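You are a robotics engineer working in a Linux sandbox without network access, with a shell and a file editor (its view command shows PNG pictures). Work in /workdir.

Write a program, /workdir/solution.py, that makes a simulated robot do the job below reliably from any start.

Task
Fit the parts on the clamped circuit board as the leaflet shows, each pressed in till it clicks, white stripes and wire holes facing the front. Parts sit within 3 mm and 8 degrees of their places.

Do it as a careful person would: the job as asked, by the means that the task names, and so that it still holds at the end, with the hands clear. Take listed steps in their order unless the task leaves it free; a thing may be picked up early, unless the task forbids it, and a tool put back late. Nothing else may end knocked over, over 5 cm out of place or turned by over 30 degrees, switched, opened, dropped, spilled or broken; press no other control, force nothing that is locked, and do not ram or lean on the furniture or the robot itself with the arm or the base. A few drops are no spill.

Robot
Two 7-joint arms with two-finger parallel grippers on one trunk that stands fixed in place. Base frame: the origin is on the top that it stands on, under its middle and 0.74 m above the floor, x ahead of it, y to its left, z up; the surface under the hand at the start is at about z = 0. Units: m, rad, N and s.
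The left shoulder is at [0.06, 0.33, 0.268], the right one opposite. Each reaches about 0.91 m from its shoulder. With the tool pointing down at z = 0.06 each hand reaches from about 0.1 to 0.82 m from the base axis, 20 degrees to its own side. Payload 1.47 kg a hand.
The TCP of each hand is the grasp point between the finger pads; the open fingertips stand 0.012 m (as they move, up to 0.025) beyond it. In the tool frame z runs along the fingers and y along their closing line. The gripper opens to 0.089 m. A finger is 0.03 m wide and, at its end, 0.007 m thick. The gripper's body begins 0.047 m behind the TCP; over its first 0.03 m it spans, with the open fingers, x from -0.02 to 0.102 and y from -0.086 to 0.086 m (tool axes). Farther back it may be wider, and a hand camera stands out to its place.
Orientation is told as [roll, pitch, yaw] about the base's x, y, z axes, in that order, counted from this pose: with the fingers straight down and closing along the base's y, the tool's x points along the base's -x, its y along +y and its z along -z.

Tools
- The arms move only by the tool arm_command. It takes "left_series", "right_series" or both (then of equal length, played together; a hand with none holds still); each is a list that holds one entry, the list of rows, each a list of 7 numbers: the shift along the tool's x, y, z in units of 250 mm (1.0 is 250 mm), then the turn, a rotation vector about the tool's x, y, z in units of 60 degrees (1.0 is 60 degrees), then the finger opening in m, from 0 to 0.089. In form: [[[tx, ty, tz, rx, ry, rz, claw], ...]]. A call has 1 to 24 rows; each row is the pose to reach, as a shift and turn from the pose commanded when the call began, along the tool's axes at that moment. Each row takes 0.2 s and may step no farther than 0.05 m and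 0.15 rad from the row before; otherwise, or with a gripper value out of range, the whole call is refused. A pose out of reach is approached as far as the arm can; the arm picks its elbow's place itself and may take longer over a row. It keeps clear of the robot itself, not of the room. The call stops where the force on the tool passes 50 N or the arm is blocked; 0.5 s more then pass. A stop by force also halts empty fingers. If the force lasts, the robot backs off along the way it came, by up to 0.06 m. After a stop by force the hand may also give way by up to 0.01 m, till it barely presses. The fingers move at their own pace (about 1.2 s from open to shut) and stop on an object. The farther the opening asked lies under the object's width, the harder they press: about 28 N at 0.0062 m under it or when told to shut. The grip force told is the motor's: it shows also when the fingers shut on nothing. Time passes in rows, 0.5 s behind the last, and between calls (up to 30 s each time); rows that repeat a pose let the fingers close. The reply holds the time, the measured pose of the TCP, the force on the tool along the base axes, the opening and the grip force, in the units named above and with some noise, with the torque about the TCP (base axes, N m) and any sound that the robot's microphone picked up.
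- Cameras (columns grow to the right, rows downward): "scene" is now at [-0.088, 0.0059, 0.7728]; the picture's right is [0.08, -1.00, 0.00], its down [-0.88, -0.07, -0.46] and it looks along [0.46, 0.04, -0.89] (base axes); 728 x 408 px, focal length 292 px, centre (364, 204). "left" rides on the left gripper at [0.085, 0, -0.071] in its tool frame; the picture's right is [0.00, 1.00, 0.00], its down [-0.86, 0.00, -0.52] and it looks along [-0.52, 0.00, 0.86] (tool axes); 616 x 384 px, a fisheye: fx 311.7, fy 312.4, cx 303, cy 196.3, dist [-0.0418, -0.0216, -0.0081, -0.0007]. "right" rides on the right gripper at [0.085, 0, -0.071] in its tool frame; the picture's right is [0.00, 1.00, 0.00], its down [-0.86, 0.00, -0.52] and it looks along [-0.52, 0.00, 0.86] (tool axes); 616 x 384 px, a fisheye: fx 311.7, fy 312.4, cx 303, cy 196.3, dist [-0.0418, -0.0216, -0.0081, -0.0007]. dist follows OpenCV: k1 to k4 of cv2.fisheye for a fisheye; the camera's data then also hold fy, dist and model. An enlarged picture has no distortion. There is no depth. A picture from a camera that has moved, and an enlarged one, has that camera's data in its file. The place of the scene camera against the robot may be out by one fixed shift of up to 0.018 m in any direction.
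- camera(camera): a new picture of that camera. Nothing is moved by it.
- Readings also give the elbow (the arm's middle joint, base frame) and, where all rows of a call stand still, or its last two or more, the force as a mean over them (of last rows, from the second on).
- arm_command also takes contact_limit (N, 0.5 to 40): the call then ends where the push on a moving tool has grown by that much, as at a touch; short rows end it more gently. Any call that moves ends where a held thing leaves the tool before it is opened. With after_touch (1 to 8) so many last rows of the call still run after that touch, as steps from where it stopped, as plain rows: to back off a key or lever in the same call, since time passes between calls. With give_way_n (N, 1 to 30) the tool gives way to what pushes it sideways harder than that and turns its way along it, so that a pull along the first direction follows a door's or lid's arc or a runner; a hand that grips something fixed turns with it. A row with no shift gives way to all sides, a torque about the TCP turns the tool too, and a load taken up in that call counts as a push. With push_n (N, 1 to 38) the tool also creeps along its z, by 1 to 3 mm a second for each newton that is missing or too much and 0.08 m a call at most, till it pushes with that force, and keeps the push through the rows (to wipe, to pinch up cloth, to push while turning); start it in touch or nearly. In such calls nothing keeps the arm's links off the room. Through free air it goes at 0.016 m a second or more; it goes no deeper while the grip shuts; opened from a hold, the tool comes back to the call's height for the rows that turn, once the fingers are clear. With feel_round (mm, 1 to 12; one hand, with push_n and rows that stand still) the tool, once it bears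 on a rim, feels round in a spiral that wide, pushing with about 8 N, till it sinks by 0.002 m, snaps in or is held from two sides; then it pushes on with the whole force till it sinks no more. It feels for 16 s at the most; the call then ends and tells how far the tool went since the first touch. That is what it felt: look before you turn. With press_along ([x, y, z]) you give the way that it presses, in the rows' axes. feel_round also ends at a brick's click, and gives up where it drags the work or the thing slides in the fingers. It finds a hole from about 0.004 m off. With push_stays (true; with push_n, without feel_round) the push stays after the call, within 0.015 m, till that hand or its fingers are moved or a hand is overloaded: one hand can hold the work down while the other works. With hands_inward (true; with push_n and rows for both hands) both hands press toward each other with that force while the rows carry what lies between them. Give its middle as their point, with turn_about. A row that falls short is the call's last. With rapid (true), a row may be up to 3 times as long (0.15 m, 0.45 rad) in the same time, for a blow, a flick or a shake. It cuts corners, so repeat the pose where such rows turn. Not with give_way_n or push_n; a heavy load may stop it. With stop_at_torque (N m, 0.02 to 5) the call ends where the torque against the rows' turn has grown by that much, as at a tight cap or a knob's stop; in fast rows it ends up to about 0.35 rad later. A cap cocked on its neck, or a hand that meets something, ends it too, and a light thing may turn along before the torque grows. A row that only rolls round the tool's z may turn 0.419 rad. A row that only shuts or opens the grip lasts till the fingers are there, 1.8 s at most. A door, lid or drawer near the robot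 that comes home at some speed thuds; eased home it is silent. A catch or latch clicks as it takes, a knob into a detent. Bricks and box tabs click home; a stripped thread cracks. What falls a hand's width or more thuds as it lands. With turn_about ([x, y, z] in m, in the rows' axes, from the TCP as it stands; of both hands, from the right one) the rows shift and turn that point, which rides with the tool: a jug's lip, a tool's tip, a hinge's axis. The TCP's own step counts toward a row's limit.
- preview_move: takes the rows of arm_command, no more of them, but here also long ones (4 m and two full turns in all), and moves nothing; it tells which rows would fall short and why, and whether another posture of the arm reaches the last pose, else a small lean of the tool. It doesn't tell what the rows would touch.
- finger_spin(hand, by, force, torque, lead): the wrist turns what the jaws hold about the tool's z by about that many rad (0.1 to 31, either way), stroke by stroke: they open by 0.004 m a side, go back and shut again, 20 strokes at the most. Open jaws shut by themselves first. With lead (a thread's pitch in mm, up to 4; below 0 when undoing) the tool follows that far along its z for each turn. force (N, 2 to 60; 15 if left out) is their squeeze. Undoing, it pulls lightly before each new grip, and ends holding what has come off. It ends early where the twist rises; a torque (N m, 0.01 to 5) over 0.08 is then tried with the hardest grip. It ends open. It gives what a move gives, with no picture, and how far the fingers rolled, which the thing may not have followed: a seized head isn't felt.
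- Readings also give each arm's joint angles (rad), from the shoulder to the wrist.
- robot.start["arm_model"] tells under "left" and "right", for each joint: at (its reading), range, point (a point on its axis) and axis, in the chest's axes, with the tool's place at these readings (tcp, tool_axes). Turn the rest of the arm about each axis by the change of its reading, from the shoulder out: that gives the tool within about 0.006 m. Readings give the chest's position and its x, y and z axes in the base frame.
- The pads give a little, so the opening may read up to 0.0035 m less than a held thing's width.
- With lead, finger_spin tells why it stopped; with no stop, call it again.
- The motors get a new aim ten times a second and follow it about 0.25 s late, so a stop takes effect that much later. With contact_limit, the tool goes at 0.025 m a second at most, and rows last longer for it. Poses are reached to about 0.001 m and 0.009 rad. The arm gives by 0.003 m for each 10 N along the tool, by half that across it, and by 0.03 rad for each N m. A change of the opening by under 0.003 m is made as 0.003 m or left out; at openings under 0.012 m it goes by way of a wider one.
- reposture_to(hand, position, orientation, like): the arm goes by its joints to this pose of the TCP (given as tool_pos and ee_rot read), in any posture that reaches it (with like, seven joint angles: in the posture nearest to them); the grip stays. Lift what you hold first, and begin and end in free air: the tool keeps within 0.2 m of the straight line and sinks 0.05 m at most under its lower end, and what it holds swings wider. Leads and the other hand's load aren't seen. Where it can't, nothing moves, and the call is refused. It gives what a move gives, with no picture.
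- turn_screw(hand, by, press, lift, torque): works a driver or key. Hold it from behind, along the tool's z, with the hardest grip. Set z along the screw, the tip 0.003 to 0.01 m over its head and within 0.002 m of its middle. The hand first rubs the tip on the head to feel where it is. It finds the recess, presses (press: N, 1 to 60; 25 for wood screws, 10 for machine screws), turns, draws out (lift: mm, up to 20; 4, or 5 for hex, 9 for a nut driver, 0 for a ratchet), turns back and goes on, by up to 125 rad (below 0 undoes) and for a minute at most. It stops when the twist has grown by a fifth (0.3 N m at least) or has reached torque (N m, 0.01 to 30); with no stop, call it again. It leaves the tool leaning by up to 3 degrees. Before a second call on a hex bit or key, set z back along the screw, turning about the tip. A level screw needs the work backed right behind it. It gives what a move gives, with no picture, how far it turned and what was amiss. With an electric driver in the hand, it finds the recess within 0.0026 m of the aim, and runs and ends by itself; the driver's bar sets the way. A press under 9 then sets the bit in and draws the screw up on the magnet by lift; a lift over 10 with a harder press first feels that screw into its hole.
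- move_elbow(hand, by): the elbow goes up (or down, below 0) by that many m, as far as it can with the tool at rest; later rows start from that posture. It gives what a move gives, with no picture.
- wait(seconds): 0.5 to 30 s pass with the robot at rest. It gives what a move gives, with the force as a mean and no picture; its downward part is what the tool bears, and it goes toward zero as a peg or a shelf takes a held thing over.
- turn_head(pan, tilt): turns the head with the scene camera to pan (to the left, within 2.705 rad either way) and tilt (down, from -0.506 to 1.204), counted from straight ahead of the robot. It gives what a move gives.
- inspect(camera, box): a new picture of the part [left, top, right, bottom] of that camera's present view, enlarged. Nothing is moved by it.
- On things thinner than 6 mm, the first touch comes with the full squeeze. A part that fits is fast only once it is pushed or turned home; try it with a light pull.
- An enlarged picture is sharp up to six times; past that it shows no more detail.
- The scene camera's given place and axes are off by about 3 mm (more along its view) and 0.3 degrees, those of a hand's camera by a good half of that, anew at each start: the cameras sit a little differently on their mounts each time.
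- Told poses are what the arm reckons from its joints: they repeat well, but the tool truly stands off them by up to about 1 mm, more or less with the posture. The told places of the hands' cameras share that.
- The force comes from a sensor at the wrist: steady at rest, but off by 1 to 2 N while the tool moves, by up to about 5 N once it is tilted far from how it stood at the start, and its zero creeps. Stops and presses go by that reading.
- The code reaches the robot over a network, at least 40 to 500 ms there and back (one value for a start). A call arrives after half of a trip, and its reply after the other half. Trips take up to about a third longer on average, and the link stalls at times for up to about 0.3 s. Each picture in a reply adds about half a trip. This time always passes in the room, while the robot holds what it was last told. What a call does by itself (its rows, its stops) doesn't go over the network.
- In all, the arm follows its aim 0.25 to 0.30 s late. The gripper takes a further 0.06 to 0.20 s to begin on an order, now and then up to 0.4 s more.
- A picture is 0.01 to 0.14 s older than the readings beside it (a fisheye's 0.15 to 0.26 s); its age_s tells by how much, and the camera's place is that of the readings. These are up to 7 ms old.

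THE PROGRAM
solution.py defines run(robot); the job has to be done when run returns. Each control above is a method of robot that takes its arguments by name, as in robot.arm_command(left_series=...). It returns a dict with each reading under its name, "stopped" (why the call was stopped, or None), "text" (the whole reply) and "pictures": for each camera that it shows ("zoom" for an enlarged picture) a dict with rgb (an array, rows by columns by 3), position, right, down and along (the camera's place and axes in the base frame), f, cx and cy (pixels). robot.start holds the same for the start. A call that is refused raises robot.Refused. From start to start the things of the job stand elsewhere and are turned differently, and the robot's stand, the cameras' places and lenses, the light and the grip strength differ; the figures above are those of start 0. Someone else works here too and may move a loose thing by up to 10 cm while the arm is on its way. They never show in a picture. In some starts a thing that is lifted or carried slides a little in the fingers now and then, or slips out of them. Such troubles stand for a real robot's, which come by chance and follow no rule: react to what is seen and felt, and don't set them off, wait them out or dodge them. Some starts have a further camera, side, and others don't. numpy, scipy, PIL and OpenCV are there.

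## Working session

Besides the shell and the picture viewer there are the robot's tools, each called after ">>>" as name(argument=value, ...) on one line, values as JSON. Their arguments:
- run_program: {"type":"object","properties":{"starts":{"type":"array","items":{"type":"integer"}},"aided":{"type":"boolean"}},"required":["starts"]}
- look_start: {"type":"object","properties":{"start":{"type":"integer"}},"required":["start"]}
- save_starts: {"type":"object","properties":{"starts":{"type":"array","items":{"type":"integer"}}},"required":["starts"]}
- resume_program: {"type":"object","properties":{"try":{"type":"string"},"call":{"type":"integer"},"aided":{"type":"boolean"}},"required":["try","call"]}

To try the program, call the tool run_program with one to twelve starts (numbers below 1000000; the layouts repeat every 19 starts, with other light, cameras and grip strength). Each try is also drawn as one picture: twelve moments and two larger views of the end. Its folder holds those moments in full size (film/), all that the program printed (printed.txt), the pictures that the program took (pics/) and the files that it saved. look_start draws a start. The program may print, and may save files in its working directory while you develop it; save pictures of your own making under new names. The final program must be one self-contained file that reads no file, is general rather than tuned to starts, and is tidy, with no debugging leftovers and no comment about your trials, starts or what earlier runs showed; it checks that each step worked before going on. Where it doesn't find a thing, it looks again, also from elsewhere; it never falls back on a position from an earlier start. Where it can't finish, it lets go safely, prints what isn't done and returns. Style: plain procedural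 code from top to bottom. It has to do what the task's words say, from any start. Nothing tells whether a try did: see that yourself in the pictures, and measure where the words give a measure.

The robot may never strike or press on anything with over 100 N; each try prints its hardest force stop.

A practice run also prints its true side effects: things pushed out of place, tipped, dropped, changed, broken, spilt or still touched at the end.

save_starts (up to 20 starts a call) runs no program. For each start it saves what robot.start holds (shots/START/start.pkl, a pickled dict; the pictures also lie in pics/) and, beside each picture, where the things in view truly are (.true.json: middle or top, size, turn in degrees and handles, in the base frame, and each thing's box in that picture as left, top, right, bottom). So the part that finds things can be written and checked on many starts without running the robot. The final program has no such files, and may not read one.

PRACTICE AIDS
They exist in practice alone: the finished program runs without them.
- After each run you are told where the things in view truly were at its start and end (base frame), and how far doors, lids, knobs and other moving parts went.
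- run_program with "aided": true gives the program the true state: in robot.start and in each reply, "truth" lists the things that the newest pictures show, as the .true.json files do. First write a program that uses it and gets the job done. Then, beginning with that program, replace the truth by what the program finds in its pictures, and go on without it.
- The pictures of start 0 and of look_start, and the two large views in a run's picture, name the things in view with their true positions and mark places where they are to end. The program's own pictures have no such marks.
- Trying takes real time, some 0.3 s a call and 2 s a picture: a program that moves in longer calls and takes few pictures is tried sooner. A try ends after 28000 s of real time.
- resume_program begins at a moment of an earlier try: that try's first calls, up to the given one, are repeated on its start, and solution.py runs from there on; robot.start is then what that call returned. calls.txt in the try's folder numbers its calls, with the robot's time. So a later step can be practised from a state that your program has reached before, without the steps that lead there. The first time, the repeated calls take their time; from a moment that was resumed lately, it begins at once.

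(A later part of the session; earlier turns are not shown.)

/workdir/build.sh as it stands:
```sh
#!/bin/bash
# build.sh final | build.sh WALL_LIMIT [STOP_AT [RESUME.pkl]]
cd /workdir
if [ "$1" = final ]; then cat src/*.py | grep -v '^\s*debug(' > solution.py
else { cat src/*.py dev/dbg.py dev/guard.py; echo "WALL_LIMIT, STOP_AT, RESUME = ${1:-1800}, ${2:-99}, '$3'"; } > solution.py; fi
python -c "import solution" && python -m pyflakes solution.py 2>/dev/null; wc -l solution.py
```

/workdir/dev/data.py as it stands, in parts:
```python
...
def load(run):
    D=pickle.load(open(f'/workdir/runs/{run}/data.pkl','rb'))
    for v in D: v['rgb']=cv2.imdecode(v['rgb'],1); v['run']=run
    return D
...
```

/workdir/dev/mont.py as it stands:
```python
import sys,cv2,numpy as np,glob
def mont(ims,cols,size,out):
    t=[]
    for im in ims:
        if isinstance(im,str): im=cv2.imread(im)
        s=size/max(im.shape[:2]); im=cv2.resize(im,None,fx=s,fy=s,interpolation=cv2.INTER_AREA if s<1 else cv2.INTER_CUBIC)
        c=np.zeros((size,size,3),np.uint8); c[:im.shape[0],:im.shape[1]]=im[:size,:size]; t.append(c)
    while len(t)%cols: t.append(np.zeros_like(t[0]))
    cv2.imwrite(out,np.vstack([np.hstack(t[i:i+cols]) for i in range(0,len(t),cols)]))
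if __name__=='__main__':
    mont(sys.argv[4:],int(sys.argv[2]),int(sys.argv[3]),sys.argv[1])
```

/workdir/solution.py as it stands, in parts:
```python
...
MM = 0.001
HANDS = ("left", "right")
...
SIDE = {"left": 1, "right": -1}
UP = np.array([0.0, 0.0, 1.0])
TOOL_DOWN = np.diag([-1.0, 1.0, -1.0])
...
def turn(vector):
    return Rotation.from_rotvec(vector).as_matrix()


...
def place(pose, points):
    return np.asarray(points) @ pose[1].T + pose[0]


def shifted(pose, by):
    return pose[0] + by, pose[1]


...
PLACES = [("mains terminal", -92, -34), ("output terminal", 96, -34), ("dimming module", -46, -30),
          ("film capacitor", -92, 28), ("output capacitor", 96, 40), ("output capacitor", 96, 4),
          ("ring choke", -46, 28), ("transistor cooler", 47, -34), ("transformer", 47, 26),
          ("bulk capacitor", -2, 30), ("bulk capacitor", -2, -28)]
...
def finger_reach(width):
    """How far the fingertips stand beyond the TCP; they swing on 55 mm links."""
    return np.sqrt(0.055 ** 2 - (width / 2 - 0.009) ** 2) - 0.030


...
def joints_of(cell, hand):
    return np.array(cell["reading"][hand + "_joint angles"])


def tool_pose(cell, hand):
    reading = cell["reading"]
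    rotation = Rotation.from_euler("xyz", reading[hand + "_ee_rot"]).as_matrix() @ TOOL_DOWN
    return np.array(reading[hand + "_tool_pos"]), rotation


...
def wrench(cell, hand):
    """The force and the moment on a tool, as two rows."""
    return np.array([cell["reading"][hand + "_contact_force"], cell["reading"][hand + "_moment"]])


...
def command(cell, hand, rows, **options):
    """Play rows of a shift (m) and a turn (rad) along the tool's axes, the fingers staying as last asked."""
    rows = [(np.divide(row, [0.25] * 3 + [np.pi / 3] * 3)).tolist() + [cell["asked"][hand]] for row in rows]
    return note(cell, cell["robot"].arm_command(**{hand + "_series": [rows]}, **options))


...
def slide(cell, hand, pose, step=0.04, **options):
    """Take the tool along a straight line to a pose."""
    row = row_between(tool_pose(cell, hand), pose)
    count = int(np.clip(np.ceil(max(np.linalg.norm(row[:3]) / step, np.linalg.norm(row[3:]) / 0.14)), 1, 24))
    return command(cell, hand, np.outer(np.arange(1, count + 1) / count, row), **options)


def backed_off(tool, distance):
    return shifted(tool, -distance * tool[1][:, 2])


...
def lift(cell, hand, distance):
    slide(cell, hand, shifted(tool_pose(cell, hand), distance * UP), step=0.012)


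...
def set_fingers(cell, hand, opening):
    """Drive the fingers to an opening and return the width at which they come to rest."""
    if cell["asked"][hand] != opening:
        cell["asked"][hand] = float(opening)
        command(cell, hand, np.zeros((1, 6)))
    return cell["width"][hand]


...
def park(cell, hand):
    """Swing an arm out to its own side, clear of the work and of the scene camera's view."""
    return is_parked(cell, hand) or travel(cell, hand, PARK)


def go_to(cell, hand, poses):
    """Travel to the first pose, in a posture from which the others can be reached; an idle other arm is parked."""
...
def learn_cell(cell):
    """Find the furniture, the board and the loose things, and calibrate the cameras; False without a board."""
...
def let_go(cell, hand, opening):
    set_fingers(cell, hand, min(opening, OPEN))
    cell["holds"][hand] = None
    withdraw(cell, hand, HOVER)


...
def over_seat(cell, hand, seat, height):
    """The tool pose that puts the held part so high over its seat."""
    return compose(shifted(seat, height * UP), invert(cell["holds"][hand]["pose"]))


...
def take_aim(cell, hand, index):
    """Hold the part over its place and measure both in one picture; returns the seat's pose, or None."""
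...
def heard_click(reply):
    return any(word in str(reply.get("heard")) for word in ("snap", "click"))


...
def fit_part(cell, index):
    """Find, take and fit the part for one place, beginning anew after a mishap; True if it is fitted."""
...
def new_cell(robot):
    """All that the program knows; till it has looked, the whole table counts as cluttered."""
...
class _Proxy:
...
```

View /workdir/pics/m.png

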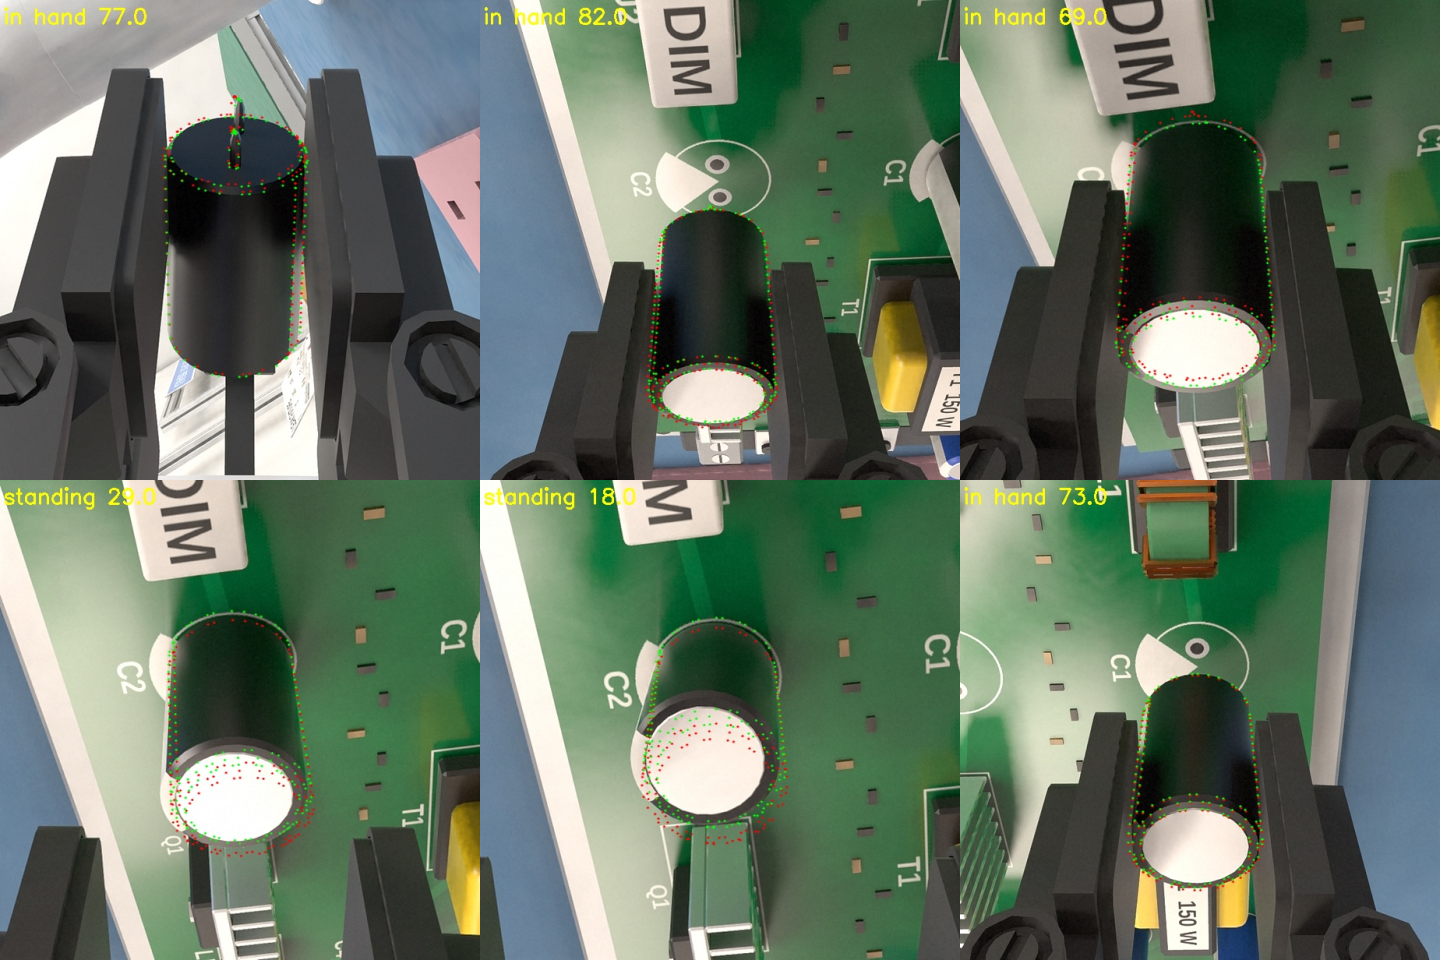

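```bash
cd /workdir; echo snaps: $(cat runs/0[23]*/log.txt | grep " press " | grep -c snap); for r in $(ls runs | grep "^0[23]"); do [ -f runs/$r/log.txt ] && grep -A12 " press stopped" runs/$r/log.txt | awk -v r=$r '/ press stopped/{p=($0 !~ /snap/); if(p) print "--",r} /=====/{p=0} p && /press|height|standing|fingertips/' | sed 's/stopped in row [0-9] ([a-z]* hand)://; s/; the commanded pose is now the measured one//' | cut -c1-170; done
```

```text
snaps: 152
-- 031_start42
581 press  it sank and bears again, or is held from two sides None [-0.0011, -0.0002, -0.0052] [0.8, 0.2, 1.2]
581 height -1.176157554290274 [ 0.133  0.502 -1.099]
587 standing d064 right 35.0 [-0.   0.  -2.6] [-0.1 -0.1 -0. ]
591 fingertips False None [1.525 0.686 2.447] [-5.5, -9.3, 23.5]
595 standing d065 right 37.0 [-0.   0.  -2.7] [-0.1 -0.2 -0. ]
-- 031_start43
489 press  it sank and bears again, or is held from two sides None [-0.0011, 0.0015, 0.0004] [-0.2, -1.4, 2.9]
489 height 1.7557598901361027 [-0.982  2.158  1.74 ]
495 standing d050 right 165.0 [-0.2  0.   2.8] [ 0.1 -0.4  0. ]
499 fingertips True stopped in row 20 (right hand): the force on the tool changed by as much as was asked; the commanded pose now lies on the row's line, as far along as 
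503 standing d051 right 170.0 [-0.   0.   2.1] [ 0.1 -0.   0. ]
-- 031_start43
542 press  it sank and bears again, or is held from two sides None [0.0009, 0.0027, -0.0052] [0.1, -0.1, -0.6]
542 height -0.983603565624061 [ 1.295  2.413 -1.105]
548 standing d058 left 29.0 [ 0.1 -0.  -2.5] [-0.   0.1 -0. ]
552 fingertips True None [ 1.867 -4.045  0.534] [-8.1, 0.5, 25.6]
556 standing d059 left 72.0 [ 0.   0.  -1.1] [-0.1  0.2  0. ]
-- 031_start47
436 press  it sank and bears again, or is held from two sides None [0.0023, 0.0003, -0.0054] [-1.3, 0.5, 3.1]
436 height -0.3543786515580391 [ 2.343 -0.08  -0.328]
442 standing d045 left 49.0 [-0.   0.   0.9] [ 0.  0. -0.]
446 fingertips True None [ 1.08  -0.697  0.195] [-8.2, 7.2, 23.2]
450 standing d046 left 54.0 [-0.   0.   0.4] [-0.  0. -0.]
-- 033_start44
66 press  it sank and bears again, or is held from two sides None [-0.0007, -0.0007, 0.0002] [-1.1, 1.1, 3.3]
66 height 1.8370134396995148 [-0.645 -1.259  1.81 ]
72 standing d007 left 85.0 [ 0.  -0.1  2. ] [0.2 0.  0.2]
76 fingertips True stopped in row 20 (left hand): the force on the tool changed by as much as was asked; the commanded pose now lies on the row's line, as far along as th
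80 standing d008 left 133.0 [-0.  -0.   0.7] [0. 0. 0.]
-- 033_start44
686 press  it sank and bears again, or is held from two sides None [-0.0022, 0.0014, -0.0056] [1.0, -0.2, 1.1]
686 height -1.0971076033191343 [-1.925  2.397 -1.23 ]
692 standing d077 right 29.0 [-0.  -0.  -2.6] [-0.  -0.1  0. ]
696 fingertips False None [2.779 1.057 2.236] [-4.6, -12.4, 30.9]
700 standing d078 right 18.0 [-0.   0.  -4.3] [-0. -0. -0.]
-- 033_start46
307 press  it sank and bears again, or is held from two sides None [0.0004, 0.0079, -0.005] [0.2, 0.7, 2.1]
307 height -1.7704111031424108 [ 1.117  8.62  -1.842]
313 standing d034 right -35.0 [ 0.  -0.   5.4] [ 0. -0.  0.]
-- 033_start48
305 press  it sank and bears again, or is held from two sides None [0.0015, -0.0047, -0.0074] [0.5, 0.9, 1.0]
305 height 0.03148573064887944 [ 1.49  -3.451  0.012]
311 standing d030 right -15.0 [0.  0.  6.2] [ 0.1 -0.  -0. ]
-- 033_start48
623 press  it sank and bears again, or is held from two sides None [-0.0004, -0.0009, -0.0054] [-0.1, -0.2, 1.2]
623 height -1.7821181075853634 [ 0.796  0.186 -1.778]
629 standing d066 right 24.0 [-0.   0.  -2.1] [-0.1 -0.   0. ]
633 fingertips False None [1.696 0.79  1.919] [-5.5, -11.6, 28.1]
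637 standing d067 right 32.0 [-0.  0. -2.] [-0.  -0.1 -0. ]
-- 033_start50
451 press  it sank and bears again, or is held from two sides None [-0.0021, 0.0013, -0.0011] [-1.0, 1.0, 4.5]
451 height 7.29304538498992 [-2.194  1.757  7.258]
-- 033_start53
262 press  it sank and bears again, or is held from two sides None [0.0008, 0.0032, -0.0054] [1.3, -0.7, 2.5]
262 height -2.666729292010714 [ 1.247  2.638 -2.853]
268 standing d028 left -4.0 [ 0.  -0.  -3.4] [-0. -0.  0.]
-- 033_start56
243 press  it sank and bears again, or is held from two sides None [0.0004, 0.0023, -0.0055] [-0.3, -0.5, 0.0]
243 height -0.9334661039904664 [ 0.481  2.826 -1.09 ]
249 standing d028 right 15.0 [ 0.   0.  -2.1] [-0. -0.  0.]
253 fingertips False None [ 3.456 -0.334  2.427] [-7.3, -6.7, 30.3]
257 standing d029 right 6.0 [ 0.   0.  -4.6] [-0.1 -0.   0. ]
-- 033_start56
361 press  it sank and bears again, or is held from two sides None [-0.0102, 0.0044, -0.0012] [-0.9, 0.5, 1.0]
361 height 5.501955912763475 [-9.58   3.277  5.5  ]
369 press None None [-0.0018, 0.0015, -0.0022] [-3.7, -0.5, 9.8]
369 height 4.724534408117514 [-1.649  0.841  4.711]
-- 033_start56
384 press  it sank and bears again, or is held from two sides None [-0.0023, -0.0042, -0.0031] [-0.5, 0.4, 1.6]
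384 height 1.9643189569583628 [-0.807 -4.292  1.928]
390 standing d047 left -42.0 [-0.  -0.   1.9] [ 0.  0. -0.]
```

```bash
cd /workdir; python dev/mont.py pics/m.png 4 400 runs/031_start42/d06[2345]_*.jpg runs/033_start48/d06[4567]_*.jpg runs/033_start56/d02[6789]_*.jpg runs/031_start43/d05[6789]_*.jpg; for x in "031_start42 5[78]" "033_start48 6[12]" "033_start56 2[34]" "031_start43 5[34]"; do set -- $x; ./lg $1 | grep "^$2[0-9] \(in hand\|aim\|plan\|slipped\|skewed\)" | tail -5; grep "^$2[0-9] .*push_n" runs/$1/trace.txt | cut -c1-230; done
```

```text
579 slipped 74 74
579 in hand d062 right 74.0 [-0.2 0. 0.1] [-0. 0.1 -0. ]
579 aim 3 [ 0.726 -0.222 0. ]
583 slipped 69 70
583 in hand d063 right 69.0 [-0.2 -0.1 -0. ] [ 0. -0.6 -0. ]
581 w882 t1011.6 arm_command r3x[0.0, 0.0, 0.0, 0.0, 0.0, 0.0, 0.0] push_n=22 press_along=[0.02799634147675039, -0.001999214718409562, 0.9996060263946127] feel_round=4 | r p[411.2, 156.1, 66.6] F[0.8, 0.2, 1.2] w21.7 g28.0 STOP st
621 in hand d064 right 83.0 [-0. 0.1 -0. ] [ 0.1 0.1 -0.6]
621 aim 1 [ 0.539 -0.077 -0. ]
625 slipped 69 71
625 skewed 69 68
625 in hand d065 right 69.0 [-0.1 -0. -0.1] [ 0. -0.6 -0.2]
623 w1030 t1087.6 arm_command r3x[0.0, 0.0, 0.0, 0.0, 0.0, 0.0, 0.0] push_n=22 press_along=[0.045983779049605, 0.0019978830411723665, 0.9989401886638013] feel_round=4 | r p[304.8, 55.4, 66.1] F[-0.1, -0.2, 1.2] w21.6 g28.3 STOP st
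241 in hand d026 right 32.0 [ 0. -0.1 0.1] [ 0. 0.6 -0.2]
241 aim 3 [-0.494 -0.651 0. ]
245 slipped 6 12
245 skewed 6 9
245 in hand d027 right 6.0 [-0.6 -0.1 -0.6] [ 0. -0.3 -0.5]
243 w432 t436.6 arm_command r3x[0.0, 0.0, 0.0, 0.0, 0.0, 0.0, 0.0] push_n=22 press_along=[0.24352634067370282, -0.0067892045398501855, 0.9698705213067316] feel_round=4 | r p[420.5, -136.7, 62.0] F[-0.3, -0.5, 0.0] w16.0 g28.0 STOP
540 slipped 79 79
540 in hand d056 left 79.0 [ 0.2 -0. 0.1] [ 0.1 0. -0.4]
540 aim 1 [-0.911 0.082 -0. ]
544 slipped 60 64
544 in hand d057 left 60.0 [-0.2 0.2 -0.2] [ 0. -1.7 -1. ]
542 w829 t939.2 arm_command l3x[0.0, 0.0, 0.0, 0.0, 0.0, 0.0, 0.0] push_n=22 press_along=[0.023997696066354293, 1.734723475976807e-18, 0.9997120138237345] feel_round=4 | l p[310.7, 107.9, 66.8] F[0.1, -0.1, -0.6] w21.8 g28.5 STOP 
```

View /workdir/pics/m.png

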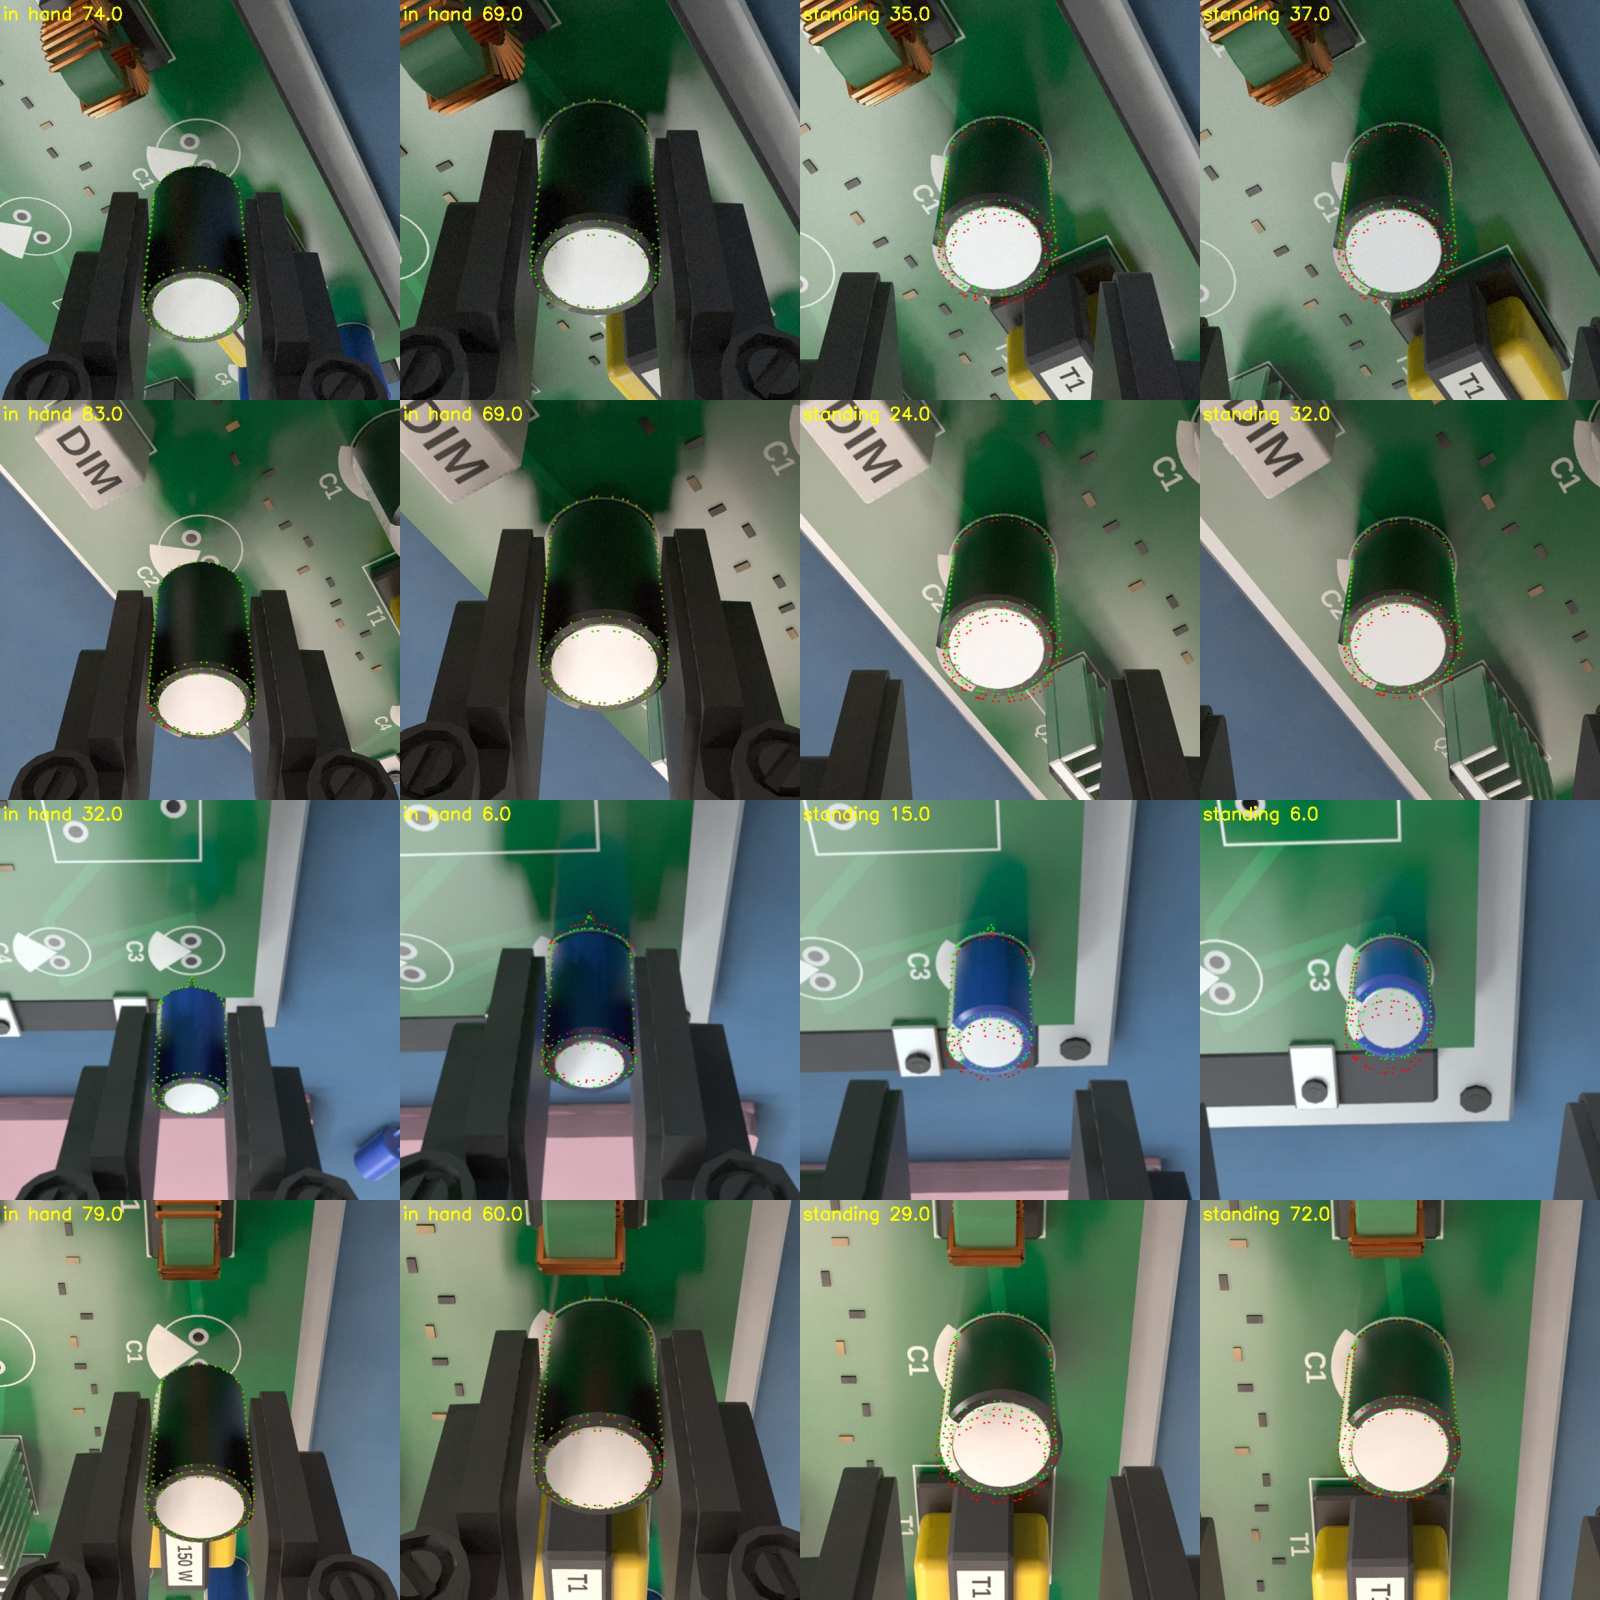

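```bash
cd /workdir; cat > dev/presses.py <<'E'
import re,glob,sys,collections,numpy as np
np.set_printoptions(precision=1,suppress=True,linewidth=200)
D=collections.defaultdict(list)
for f in sorted(glob.glob(f'/workdir/runs/{sys.argv[1]}/log.txt')):
    L=open(f).read().split('\n'); tr={l.split()[0]:l for l in open(f.replace('log','trace'))}
    for i,l in enumerate(L):
        if '=====' in l: kind=' '.join(l.split()[3:5]).replace(' t','')
        if ' press ' in l and ' height ' in L[i+1]:
            v=re.findall(r'\[([^\]]*)\]',l); 
            if len(v)<2: continue
            went=np.array(v[0].split(','),float)*1e3
            t=tr[l.split()[0]]; h='left' if '| l p' in t else 'right'; p=np.array(re.search(r'p\[([^\]]*)\]',t)[1].split(','),float)
            r=p[:2]-(60,330 if h=='left' else -330); r/=np.linalg.norm(r)
            off=np.array(re.findall(r'\[([^\]]*)\]',L[i+1])[0].split(),float)
            t0=float(re.search(r' t([\d.]+)',tr[str(int(l.split()[0])-1)])[1]); t1=float(re.search(r' t([\d.]+)',t)[1])
            D[kind].append(f"{'' if 'snap' in l else '!'}{h[0]}({off[:2]@r:.1f},{r[0]*off[1]-r[1]*off[0]:.1f},{off[2]:.1f}|{went[2]:.0f},{t1-t0:.0f}s)")
for k,v in D.items(): print(k,' '.join(v)); print()
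E
python dev/presses.py '03*'
```

```text
bulk capacitor l(-0.0,1.7,-2.9|-5,6s) l(-0.0,-1.0,-1.5|-5,9s) !r(2.9,-3.5,3.6|-1,18s) !r(0.4,0.9,2.8|-2,18s) r(-1.3,0.8,-2.3|-6,16s) r(0.4,1.7,-1.6|-7,17s) l(0.6,-0.3,-1.6|-5,9s) l(0.6,-0.0,-1.3|-5,6s) r(-0.3,-0.9,-2.1|-6,6s) !r(0.5,0.2,-1.1|-5,10s) r(0.1,0.3,-0.5|-6,5s) !l(-0.6,2.7,-1.1|-5,14s) r(0.4,0.9,-0.4|-6,14s) r(-0.0,0.2,-0.2|-5,6s) !r(0.8,3.0,-1.2|-6,10s) r(-2.1,-0.9,-2.0|-6,13s) r(1.2,-0.7,-1.0|-5,5s) l(0.8,-0.4,-1.4|-6,7s) !r(0.6,-0.6,-1.8|-5,9s) r(-0.1,0.8,-1.2|-6,10s) r(0.4,-0.4,-0.8|-5,11s) l(-0.7,0.2,0.7|-5,9s) l(1.2,-1.6,-0.7|-5,10s) l(0.6,-1.2,-1.6|-6,11s) l(0.4,-0.7,-1.4|-5,9s) r(-0.2,0.0,-0.6|-6,6s) l(-0.0,-0.2,-0.1|-8,13s)

mainserminal r(-0.6,-0.0,-0.8|-2,7s) l(-0.5,0.2,0.6|-5,3s) l(-1.0,-0.5,-0.6|-2,9s) l(0.9,1.1,-0.6|-1,6s) r(-0.9,0.2,0.6|-1,8s) r(-0.3,0.4,0.6|-5,3s) l(-0.5,-0.9,-1.0|-2,9s) !l(0.4,-1.3,1.8|0,8s) r(-0.6,-1.0,-0.9|-2,8s) l(0.8,1.2,-0.6|-1,8s) r(-0.9,-0.2,-0.5|-2,8s) l(0.0,-0.5,-0.3|-2,8s) r(0.2,1.4,-0.1|-1,8s) l(-0.2,0.9,0.7|-5,10s) r(-1.2,0.7,0.8|-1,8s) r(0.8,1.1,0.4|-5,11s) !r(-0.0,-0.5,1.7|-0,18s) l(0.4,1.3,-2.3|-2,10s)

outputerminal l(-0.9,0.3,-0.8|-1,8s) r(-0.7,-0.6,-0.3|-1,8s) r(1.3,-1.2,-1.5|-1,7s) l(0.5,1.8,-1.8|-1,9s) r(-0.0,1.3,-0.6|-2,8s) l(-1.1,-0.9,0.1|-1,9s) r(-0.0,-1.0,-0.1|-1,7s) r(-0.1,-1.3,-0.8|-1,7s) l(-0.6,-0.2,-1.1|-1,8s) l(-0.4,-0.0,-0.5|-1,8s) l(0.5,-0.9,0.5|-5,4s) l(-0.6,-1.1,1.1|-6,4s) l(-0.6,-0.6,-0.1|-1,8s) l(-1.2,-1.0,-0.1|-2,8s) l(-0.8,-0.1,-0.6|-1,9s) l(-1.2,-1.6,0.7|-1,9s) l(-0.4,-1.2,1.1|-6,5s) r(-1.0,0.3,1.0|-6,3s)

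dimming module r(0.1,0.2,1.5|-6,3s) l(-1.8,-0.8,1.4|-6,5s) r(-0.4,0.1,-0.2|-6,8s) r(0.1,0.4,1.1|-5,4s) l(-1.0,-0.7,-1.4|-6,5s) r(-0.5,-0.0,0.3|-5,12s) l(-0.1,-1.1,1.0|-6,5s) r(0.3,0.6,0.9|-6,4s) r(-0.7,2.0,-0.8|-5,9s) r(0.2,-0.7,-0.1|-7,3s) l(-2.2,-1.9,3.1|-6,6s) r(-0.1,0.4,0.9|-5,7s) l(-0.1,-0.7,1.5|-5,6s) r(0.2,-0.0,0.3|-5,6s) r(-0.1,0.1,0.8|-5,7s) r(0.6,0.4,0.4|-5,6s) r(-0.2,0.8,1.1|-5,7s) l(-0.6,-0.5,0.6|-7,3s)

film capacitor l(0.2,0.3,-0.4|-6,5s) r(0.5,0.4,-1.9|-5,6s) l(1.0,0.9,1.6|-6,6s) l(1.7,0.4,-2.2|-5,4s) r(1.2,-1.0,0.3|-6,4s) r(1.6,0.0,-1.6|-6,10s) !r(-3.8,-5.2,2.2|-2,18s) l(1.3,0.7,-2.0|-5,7s) l(1.2,1.0,-1.6|-5,6s) r(0.4,-1.1,-1.5|-6,9s) l(0.6,0.1,-0.3|-7,4s) l(0.8,0.4,-1.8|-5,6s) l(1.0,0.5,-1.3|-5,5s) l(1.5,0.6,-1.9|-5,4s) l(1.1,1.4,-2.2|-6,7s) l(1.2,0.6,-1.6|-5,5s) l(0.9,0.7,-1.4|-5,4s)

output capacitor r(-1.3,-1.8,-3.0|-8,15s) !r(2.8,4.7,5.6|-3,17s) !r(0.2,0.7,3.6|-2,17s) !r(0.3,-0.4,3.1|-2,17s) l(0.3,-3.1,-3.7|-6,6s) l(0.7,0.2,-1.5|-5,6s) r(2.4,0.1,1.1|-7,8s) l(0.1,-0.7,-0.4|-7,10s) r(0.7,1.7,-0.5|-5,7s) r(0.1,-0.2,-1.6|-6,6s) l(-0.6,0.5,0.9|-5,6s) r(1.2,0.9,-0.2|-6,5s) l(-0.3,0.5,0.1|-6,8s) l(1.4,-0.4,-2.6|-6,7s) l(1.1,-0.6,-1.8|-6,8s) r(-1.8,-1.7,-4.5|-7,5s) !l(1.5,-3.3,3.0|-3,17s) l(2.2,0.9,-2.2|-5,7s) !r(5.1,7.0,-1.8|-5,9s) r(1.4,-0.0,-1.2|-6,10s) l(0.7,-0.5,-1.4|-5,7s) !r(-1.2,-3.6,0.0|-7,12s) r(-3.3,-1.3,-4.9|-6,8s) r(1.5,-0.1,-2.2|-6,6s) !l(-3.2,-8.8,6.6|-1,12s) !l(6.7,-9.4,6.3|-2,14s) !l(3.0,-6.0,6.5|-2,17s) !l(-2.3,-1.3,6.3|-2,18s) !l(-2.8,0.1,7.3|-1,10s) l(1.4,2.8,0.7|-7,17s) r(0.9,1.4,-1.4|-6,6s) r(0.0,-0.6,-1.7|-7,5s) l(1.6,-2.2,-3.9|-6,4s) l(-0.1,-0.0,0.8|-6,6s) l(0.7,-0.5,-1.4|-6,6s) !l(-1.0,2.7,-2.9|-5,14s) r(-0.1,0.8,0.3|-5,9s) l(1.6,-2.2,-3.7|-7,6s) r(0.5,1.2,-0.1|-5,8s) l(1.5,-2.7,-4.4|-6,8s) !r(1.8,2.3,-1.1|-6,8s) r(0.0,0.2,0.1|-5,5s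) !l(-8.0,-6.2,5.5|-1,8s) !l(-1.6,-0.9,4.7|-2,17s) !l(3.1,-3.1,1.9|-3,18s) l(1.8,-0.9,-2.5|-6,7s)

ring choke l(-0.6,-0.7,0.4|-2,8s) r(-0.8,0.9,1.5|-6,3s) l(0.1,-1.4,-0.1|-8,6s) r(-2.2,3.0,4.1|-6,5s) r(-1.0,2.3,2.4|-6,5s) !l(1.8,1.6,-0.3|-5,6s) r(-0.7,1.2,1.7|-6,3s) l(-2.2,-2.6,4.1|-6,5s) r(0.2,0.2,-0.5|-2,7s) l(-1.4,-1.1,1.0|-2,7s) r(-1.4,2.7,3.1|-7,5s) l(2.9,-1.8,4.2|-6,4s) r(-0.3,-0.2,0.2|-1,8s) r(-0.8,2.6,2.0|-7,6s)

transistor cooler r(2.6,-1.9,-2.3|-2,10s) l(-1.2,-0.9,0.7|-6,5s) l(-1.8,-3.2,2.3|-7,8s) l(1.3,1.9,-2.5|-2,9s) r(0.2,-1.6,-2.8|-3,10s) !r(3.1,-1.9,-1.8|-1,18s) l(3.0,3.4,-2.6|-6,6s) r(1.2,-1.9,-2.3|-2,8s) r(-0.3,-0.3,-0.4|-2,8s) l(-0.8,-1.2,0.5|-6,6s) !r(2.4,-2.1,-1.5|-1,18s) r(1.0,-0.8,-1.3|-2,7s) r(0.5,-0.3,-1.8|-7,5s) r(1.0,-0.9,-2.0|-2,17s)

transformer r(-0.2,0.9,0.7|-1,8s) r(-0.7,1.2,-0.5|-8,7s) r(1.3,-0.3,-0.2|-6,3s) !r(0.7,0.3,1.6|-0,18s) !r(1.3,2.0,1.7|0,9s) r(-1.1,0.9,0.5|-6,5s) !r(0.2,0.4,1.7|0,18s) l(0.4,-0.9,-0.5|-2,8s) r(-1.2,-1.1,0.2|-2,8s) r(-1.2,-0.5,0.2|-1,8s) !l(0.6,0.9,2.1|-0,18s) !r(-0.7,1.3,1.8|-0,18s) r(1.0,-0.9,-0.3|-6,3s)
```

```bash
cd /workdir; python - <<'E'
import json,glob
f=sorted(glob.glob('shots/0/pics/*.true.json'))[0]
d=json.load(open(f)); d=d if isinstance(d,list) else d.get('things',d)
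for t in d[:6]: print(t)
E
cat src/c_xboard.py; grep -n "^def " src/c_vision.py; ls runs | head -40 | tr '\n' ' '
```

```text
{'name': 'mains terminal', 'centre': [0.511, 0.345, 0.007], 'size': [0.026, 0.014, 0.023], 'yaw': -59.0, 'tilt': 90, 'foot_top_z': [0.0, 0.014], 'box': [391, 189, 410, 207]}
{'name': 'film capacitor', 'centre': [0.534, -0.359, 0.006], 'size': [0.026, 0.012, 0.026], 'yaw': -132.0, 'tilt': 90, 'foot_top_z': [0.0, 0.012], 'box': [50, 199, 60, 214]}
{'name': 'ring choke', 'centre': [0.269, 0.161, 0.009], 'size': [0.028, 0.02, 0.034], 'yaw': -43.0, 'tilt': 98, 'foot_top_z': [-0.003, 0.021], 'box': [269, 27, 298, 53]}
{'name': 'dimming module', 'centre': [0.147, -0.123, 0.008], 'size': [0.022, 0.015, 0.024], 'yaw': 166.0, 'tilt': 90, 'foot_top_z': [0.0, 0.015], 'box': [89, -16, 114, 10]}
{'name': 'bulk capacitor', 'centre': [0.241, 0.293, 0.011], 'size': [0.022, 0.022, 0.041], 'yaw': -129.0, 'tilt': 90, 'foot_top_z': [0.0, 0.022], 'box': [370, 8, 404, 39]}
{'name': 'bulk capacitor', 'centre': [0.29, 0.419, 0.011], 'size': [0.022, 0.022, 0.041], 'yaw': 179.0, 'tilt': 90, 'foot_top_z': [0.0, 0.022], 'box': [453, 52, 478, 85]}


# ---------------------------------------------------------------- finding the board

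def flatten(view, pose, half, pitch):
    """The picture as it lies in a pose's x-y plane, within half sizes (mm), at so many mm a pixel."""
    x, y = np.meshgrid(np.arange(-half[0], half[0] + pitch / 2, pitch), np.arange(-half[1], half[1] + pitch / 2, pitch))
    pixels = project(view, place(pose, np.stack([x, y, 0 * x], -1) * MM))
    return sample(view["rgb"], pixels), in_picture(view, pixels)


def peak_near(scores, middle, reach):
    """Place (column, row; interpolated) and height of the highest score within a reach of a pixel."""
    low = np.round(middle).astype(int) - reach
    patch = scores[low[1]:low[1] + 2 * reach + 1, low[0]:low[0] + 2 * reach + 1]
    row, column = np.add(np.unravel_index(patch[1:-1, 1:-1].argmax(), (2 * reach - 1,) * 2), 1)
    before, after = patch[[row, row - 1], [column - 1, column]], patch[[row, row + 1], [column + 1, column]]
    fine = 0.5 * (after - before) / np.maximum(2 * patch[row, column] - before - after, 1e-6)
    return low + (column, row) + np.clip(fine, -1, 1), patch[row, column]


def find_rings(view, board, holes, reach, yaws=(0.0,)):
    """The holes whose solder rings show, and their pixels; the board may be off by a reach (mm)."""
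    pitch = 0.25 if reach < 10 else 0.5
    half = np.array([125, 65]) + reach
    flat, inside = flatten(view, board, half, pitch)
    grid = np.arange(-3.5, 3.6, pitch)
    radius = np.hypot(grid, grid[:, None])
    ring = (np.clip(2 * (radius - 1.2), 0, 1) * np.clip(2 * (3.05 - radius), 0, 1)).astype(np.float32)
    scores = cv2.matchTemplate(flat[..., 0].astype(np.float32), ring, cv2.TM_CCOEFF_NORMED)
    scores = np.pad(scores, len(grid) // 2) * cv2.erode(inside.astype(np.uint8), np.ones(ring.shape, np.uint8))
    broad, span = np.maximum(cv2.dilate(scores, np.ones((3, 3), np.uint8)), 0) ** 2, int(reach / pitch)
    best = -1, None
    for yaw in yaws:
        spots = np.round(((holes @ turn(UP * yaw).T)[:, :2] / MM + half) / pitch).astype(int)
        total = sum(broad[y - span:y + span + 1, x - span:x + span + 1] for x, y in spots)
        if total.max() > best[0]:
            best = total.max(), spots - span + np.unravel_index(total.argmax(), total.shape)[::-1]
    peaks = [peak_near(scores, spot, int(1.5 / pitch) + 1) for spot in best[1]]
    good = np.array([height > 0.65 for _, height in peaks])
    found = np.array([(*(spot * pitch - half), 0) for spot, _ in peaks]) * MM
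    return holes[good], project(view, place(board, found[good]))


def fit_board(view, board, holes, pixels, hold):
    """The level board pose that puts holes at their pixels; hold ties its x, y, z and yaw to the given pose."""
    def posed(change):
        return board[0] + change[:3] * MM, turn(UP * change[3] / 100) @ board[1]

    def misses(change):
        points = place(posed(change), holes)
        scale = np.linalg.norm(points - view["at"], axis=1, keepdims=True) / view["f"] / MM
        return np.concatenate([((project(view, points) - pixels) * scale).ravel(), change * hold])

    fit = least_squares(misses, np.zeros(4), loss="soft_l1", f_scale=0.15)
    return posed(fit.x), int((np.hypot(*fit.fun[:-4].reshape(-1, 2).T) < 0.5).sum())
5:def project(view, points):
10:def in_picture(view, pixels, margin=3):
14:def on_plane(view, pixels, height):
21:def sample(image, pixels):
26:def shades(view, blur):
34:def find_edges(view, pose, edges, reach):
62:def refine(model, pose, views, reaches, hold=None):
88:def tones(rgb):
94:def mat_tone(rgb, known=None):
107:def ramp(values, zero, one):
111:def colours(view):
125:def paint_evidence(view):
148:def spread_axes(count, rolls):
159:def add_sights(model):
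174:def crop(view, point, pitch, half):
185:def evidence_table(view, point):
204:def shift_scores(model, attitudes, point, view, table):
218:def rough_poses(model, point, tables, solids, count):
244:def evidence(model, pose, views):
261:def look_alikes(model, pose):
271:def best_fit(model, poses, views, reaches, hold=None, solids=()):
282:def locate(kinds, views, point, solids):
002_start6 003_start0 004_start0 005_start0 006_start0 007_start0 008_start1 008_start5 008_start8 009_start11 009_start14 009_start16 009_start5 009_start6 009_start7 009_start8 009_start9 010_start0 011_start0 012_start0 013_start0 014_start0 015_start21 015_start22 016_start23 016_start24 016_start26 016_start28 017_start26 018_start26 019_start26 020_start26 021_start26 022_start26 023_start26 024_start26 025_start26 026_start26 027_start26 028_start26 
```

```bash
cd /workdir; sed -n '/^def edge_/,/^def locate/p' src/c_vision.py | head -150
```

```text
(no output)
```

```bash
cd /workdir; sed -n '26,86p;244,296p' src/c_vision.py
```

```text
def shades(view, blur):
    """The picture on a logarithmic scale, blurred by so many pixels."""
    key = "shades", round(blur, 1)
    if key not in view:
        view[key] = cv2.GaussianBlur(np.log(view["rgb"].astype(np.float32) + 20), (0, 0), key[1])
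    return view[key]


def find_edges(view, pose, edges, reach):
    """For edge samples: their places, the planes they move across, the offsets (m) to the
    picture's edges within a reach, and the strengths (0 to 1) of those."""
    points, along = place(pose, edges[0]), edges[1] @ pose[1].T
    across = unit(np.cross(along, points - view["at"]))
    pixels = project(view, points)
    normal = project(view, points + across * MM) - pixels
    per_mm = np.linalg.norm(normal, axis=1)
    normal /= per_mm[:, None]
    blur = max(0.8, round(reach / MM * np.median(per_mm) / 5))
    count = int(np.ceil(1.5 * reach / MM * np.median(per_mm) / blur)) + 2
    steps = np.arange(-count, count + 1) * blur
    line = pixels[:, None] + steps[:, None] * normal[:, None]
    aside = 1.5 * blur * normal[:, None, ::-1] * (1, -1)
    image = shades(view, blur)
    one, other = sample(image, line + aside), sample(image, line - aside)
    rise = np.linalg.norm((one + other)[:, 2:] - (one + other)[:, :-2], axis=2) / 2
    skew = np.linalg.norm(one - other, axis=2)[:, 1:-1] / 1.5
    clean = np.maximum(rise - 1.5 * skew, 0)
    strength = clean ** 2 / (clean ** 2 + (0.09 + 0.25 * rise) ** 2)
    before, peak, after = rise[:, :-2], rise[:, 1:-1], rise[:, 2:]
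    offset = steps[2:-2] + blur * 0.5 * (after - before) / np.maximum(2 * peak - before - after, 1e-6)
    offset = offset / per_mm[:, None] * MM
    merit = strength[:, 1:-1] * ((peak > before) & (peak >= after)) * np.exp(-(offset / reach) ** 2)
    best = np.arange(len(points)), merit.argmax(1)
    return points, across, np.where(merit[best] > 0, offset[best], 0), merit[best] * in_picture(view, pixels)


def refine(model, pose, views, reaches, hold=None):
    """Move a pose till the model's edges lie on those in the views.

    hold is a 6 x 6 stiffness (shift, then turn about the model's middle) that ties it to where it began.
    """
    start = pose
    for reach in reaches:
        sights = [visible_edges(model, place(invert(pose), view["at"])) for view in views]
        for _ in range(3):
            middle = place(pose, model["middle"])
            normal, pull = np.diag([0.02] * 3 + [2e-5] * 3), np.zeros(6)
            for view, edges in zip(views, sights):
                points, across, offset, strength = find_edges(view, pose, edges, reach * MM)
                rows = np.hstack([across, np.cross(points - middle, across)])
                weighted = rows.T * strength * edges[2]
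                normal, pull = normal + weighted @ rows, pull + weighted @ offset
            if hold is not None:
                back = np.concatenate([place(start, model["middle"]) - middle, turn_between(pose[1], start[1])])
                normal, pull = normal + hold, pull + hold @ back
            step = np.linalg.solve(normal, pull)
            pose = middle + step[:3] + turn(step[3:]) @ (pose[0] - middle), turn(step[3:]) @ pose[1]
    return pose


# ---------------------------------------------------------------- colours
def evidence(model, pose, views):
    """How well a pose explains the edges and the colours, as a mean over the views."""
    total = 0.0
    for view in views:
        eye = place(invert(pose), view["at"])
        edges = visible_edges(model, eye)
        points, _, _, strength = find_edges(view, pose, edges, 0.45 * MM)
        weight = edges[2] * in_picture(view, project(view, points))
        points, paints, areas = visible_faces(model, eye)
        if "paints" not in view:
            view["paints"] = crop(view, place(pose, model["middle"]), 0.4, 150)
            view["paints"]["layers"] = paint_evidence(view["paints"]) * view["paints"]["inside"]
        x, y = np.clip(np.round(project(view["paints"], place(pose, points))).astype(int), 0, 300).T
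        total += (strength - 0.25) @ weight + view["paints"]["layers"][paints, y, x] @ areas
    return total / len(views)


def look_alikes(model, pose):
    """The poses in which a part has nearly the same outline."""
    middle = UP * model["top"] / 2
    if model["round"]:
        turns = [turn([flip, 0, 0]) @ turn(UP * roll) for flip in (0, np.pi) for roll in np.arange(10) * np.pi / 5]
    else:
        turns = [turn([0, tip, 0]) @ turn(UP * roll) for tip in np.arange(4) * np.pi / 2 for roll in (0, np.pi)]
    return [compose(pose, (middle - rotation @ middle, rotation)) for rotation in turns]


def best_fit(model, poses, views, reaches, hold=None, solids=()):
    """Refine each pose; returns (evidence, pose) of the best. Sinking into a solid box or standing on its head counts against it."""
    fits = []
    for pose in poses:
        pose = refine(model, pose, views, reaches, hold)
        depths = -box_distance(place(pose, np.vstack([model["middle"], model["corners"]])), solids) / MM
        doubt = 6 * max(0, depths.max() - 3.5) + 200 * (depths[0] > 0) + 6 * (pose[1][2, 2] < -0.9)
        fits.append((evidence(model, pose, views) - doubt, pose))
    return max(fits, key=lambda fit: fit[0], default=(-np.inf, None))


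def locate(kinds, views, point, solids):
    """The likeliest of some kinds of part near a point, as (evidence, pose, kind)."""
    for view in views:
        view.pop("paints", None)
    tables = [evidence_table(view, point) for view in views]
    fits = {kind: best_fit(MODELS[kind], rough_poses(MODELS[kind], point, tables, solids, 10), views, (2, 1.2, 0.6), None, solids)
            for kind in kinds}
    debug("fits", {k: round(max(v[0], -99)) for k, v in fits.items()})
    kind = max(fits, key=lambda name: fits[name][0])
    if fits[kind][0] < 0:
        return -np.inf, None, None
    return *best_fit(MODELS[kind], look_alikes(MODELS[kind], fits[kind][1]), views, (1.2, 0.6, 0.4), None, solids), kind


MODELS = {kind: add_sights(build_model(*shape)) for kind, shape in SHAPES.items()}
```

```bash
cd /workdir; cat > dev/exp1.py <<'E'

def run(robot):
    import pickle
    robot = _Proxy(robot, 1500)
    cell = new_cell(robot); learn_cell(cell)
    DATA = []
    def step(hand, d, **k):
        R = tool_pose(cell, hand)[1]
        rows = [np.concatenate([np.array(x) * MM @ R, np.zeros(3)]) for x in d]
        return command(cell, hand, rows + rows[-1:] * 2, **k)
    def rec(tag, hand, cmd):
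        DATA.append((tag, hand, np.array(cmd), tool_pose(cell, hand), wrench(cell, hand), joints_of(cell, hand), cell['reading'].get('heard')))
        pickle.dump(DATA, open('data.pkl', 'wb'))
    for hand in HANDS:
        for bx, head in ((-70, 0.5), (70, 2.2)):
            set_fingers(cell, hand, 0)
            point = place(cell['board'], np.array([bx, 0, 0]) * MM)
            for h in (head, head + np.pi):
                tool = backed_off((point, turn(UP * h) @ TOOL_DOWN), finger_reach(0))
                if go_to(cell, hand, [shifted(tool, 0.06 * UP), tool]): break
            slide(cell, hand, shifted(tool, 0.002 * UP), step=0.01)
            cmd = np.zeros(3); rec('free', hand, cmd)
            for d in [(0, 0, -4), (0, 0, -2), (0, 0, -2), (0, 0, -2), (-1.5, 0, 0), (0, 1.5 * SIDE[hand], 0), (0, 0, -2), (-1.5, 0, 0), (0, 1.5 * SIDE[hand], 0)]:
                step(hand, [d]); cmd = cmd + d; rec('press', hand, cmd)
            step(hand, [-cmd]); rec('back', hand, 0 * cmd); lift(cell, hand, 0.06)
    def probing(cell, hand, index):
        seat = take_aim(cell, hand, index)
        if seat is None: return False
        slide(cell, hand, over_seat(cell, hand, seat, 0.008), step=0.005)
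        slide(cell, hand, over_seat(cell, hand, seat, 0.008), step=0.005)
        print(PLACES[index][0], hand, 'x axis', tool_pose(cell, hand)[1][:, 0], 'off', (tool_pose(cell, hand)[0] - over_seat(cell, hand, seat, 0.008)[0]) / MM)
        f0 = wrench(cell, hand)[0]; now = np.zeros(3); res = {}
        for x in (-1.6, -0.8, 0, 0.8, 1.6):
            line = ''
            for y in (-1.6, -0.8, 0, 0.8, 1.6):
                goal = np.array([x, y, -4.2])
                step(hand, [(0, 0, -now[2]), (x - now[0], y - now[1], -now[2]), (x - now[0], y - now[1], -now[2]), goal - now + (0, 0, 2), goal - now]); now = goal
                f = wrench(cell, hand)[0] - f0; rec(('probe', index), hand, now); res[x, y] = np.linalg.norm(f)
                line += f"  ({f[0]:4.1f} {f[1]:4.1f} {f[2]:4.1f})"
            print(x, line)
        x, y = min(res, key=lambda k: res[k] + 0.2 * np.hypot(*k))
        goal = np.array([x, y, -4.2])
        step(hand, [(0, 0, -now[2]), (x - now[0], y - now[1], -now[2]), (x - now[0], y - now[1], -now[2]), goal - now + (0, 0, 2), goal - now]); now = goal
        for k in range(16):
            f = wrench(cell, hand)[0] - f0
            d = np.array([*np.clip(0.15 * f[:2], -1, 1), -1.0]); r = step(hand, [d]); now = now + d; rec(('push', index), hand, now)
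            print('  push', now.round(1), ((tool_pose(cell, hand)[0] - over_seat(cell, hand, seat, 0)[0]) / MM).round(1), (wrench(cell, hand)[0] - f0).round(1), r.get('heard'))
            if heard_click(r): break
        step(hand, [(x - now[0], y - now[1], -8 - now[2])])
        let_go(cell, hand, cell["width"][hand] + 0.008)
        return True
    globals()['insert'] = probing
    for index in (4, 9, 2, 3, 8):
        fit_part(cell, index)
    for hand in HANDS: park(cell, hand)
E
./build.sh 2400 && cat dev/exp1.py >> solution.py && python -c "import solution"
```

```text
2050 solution.py
```

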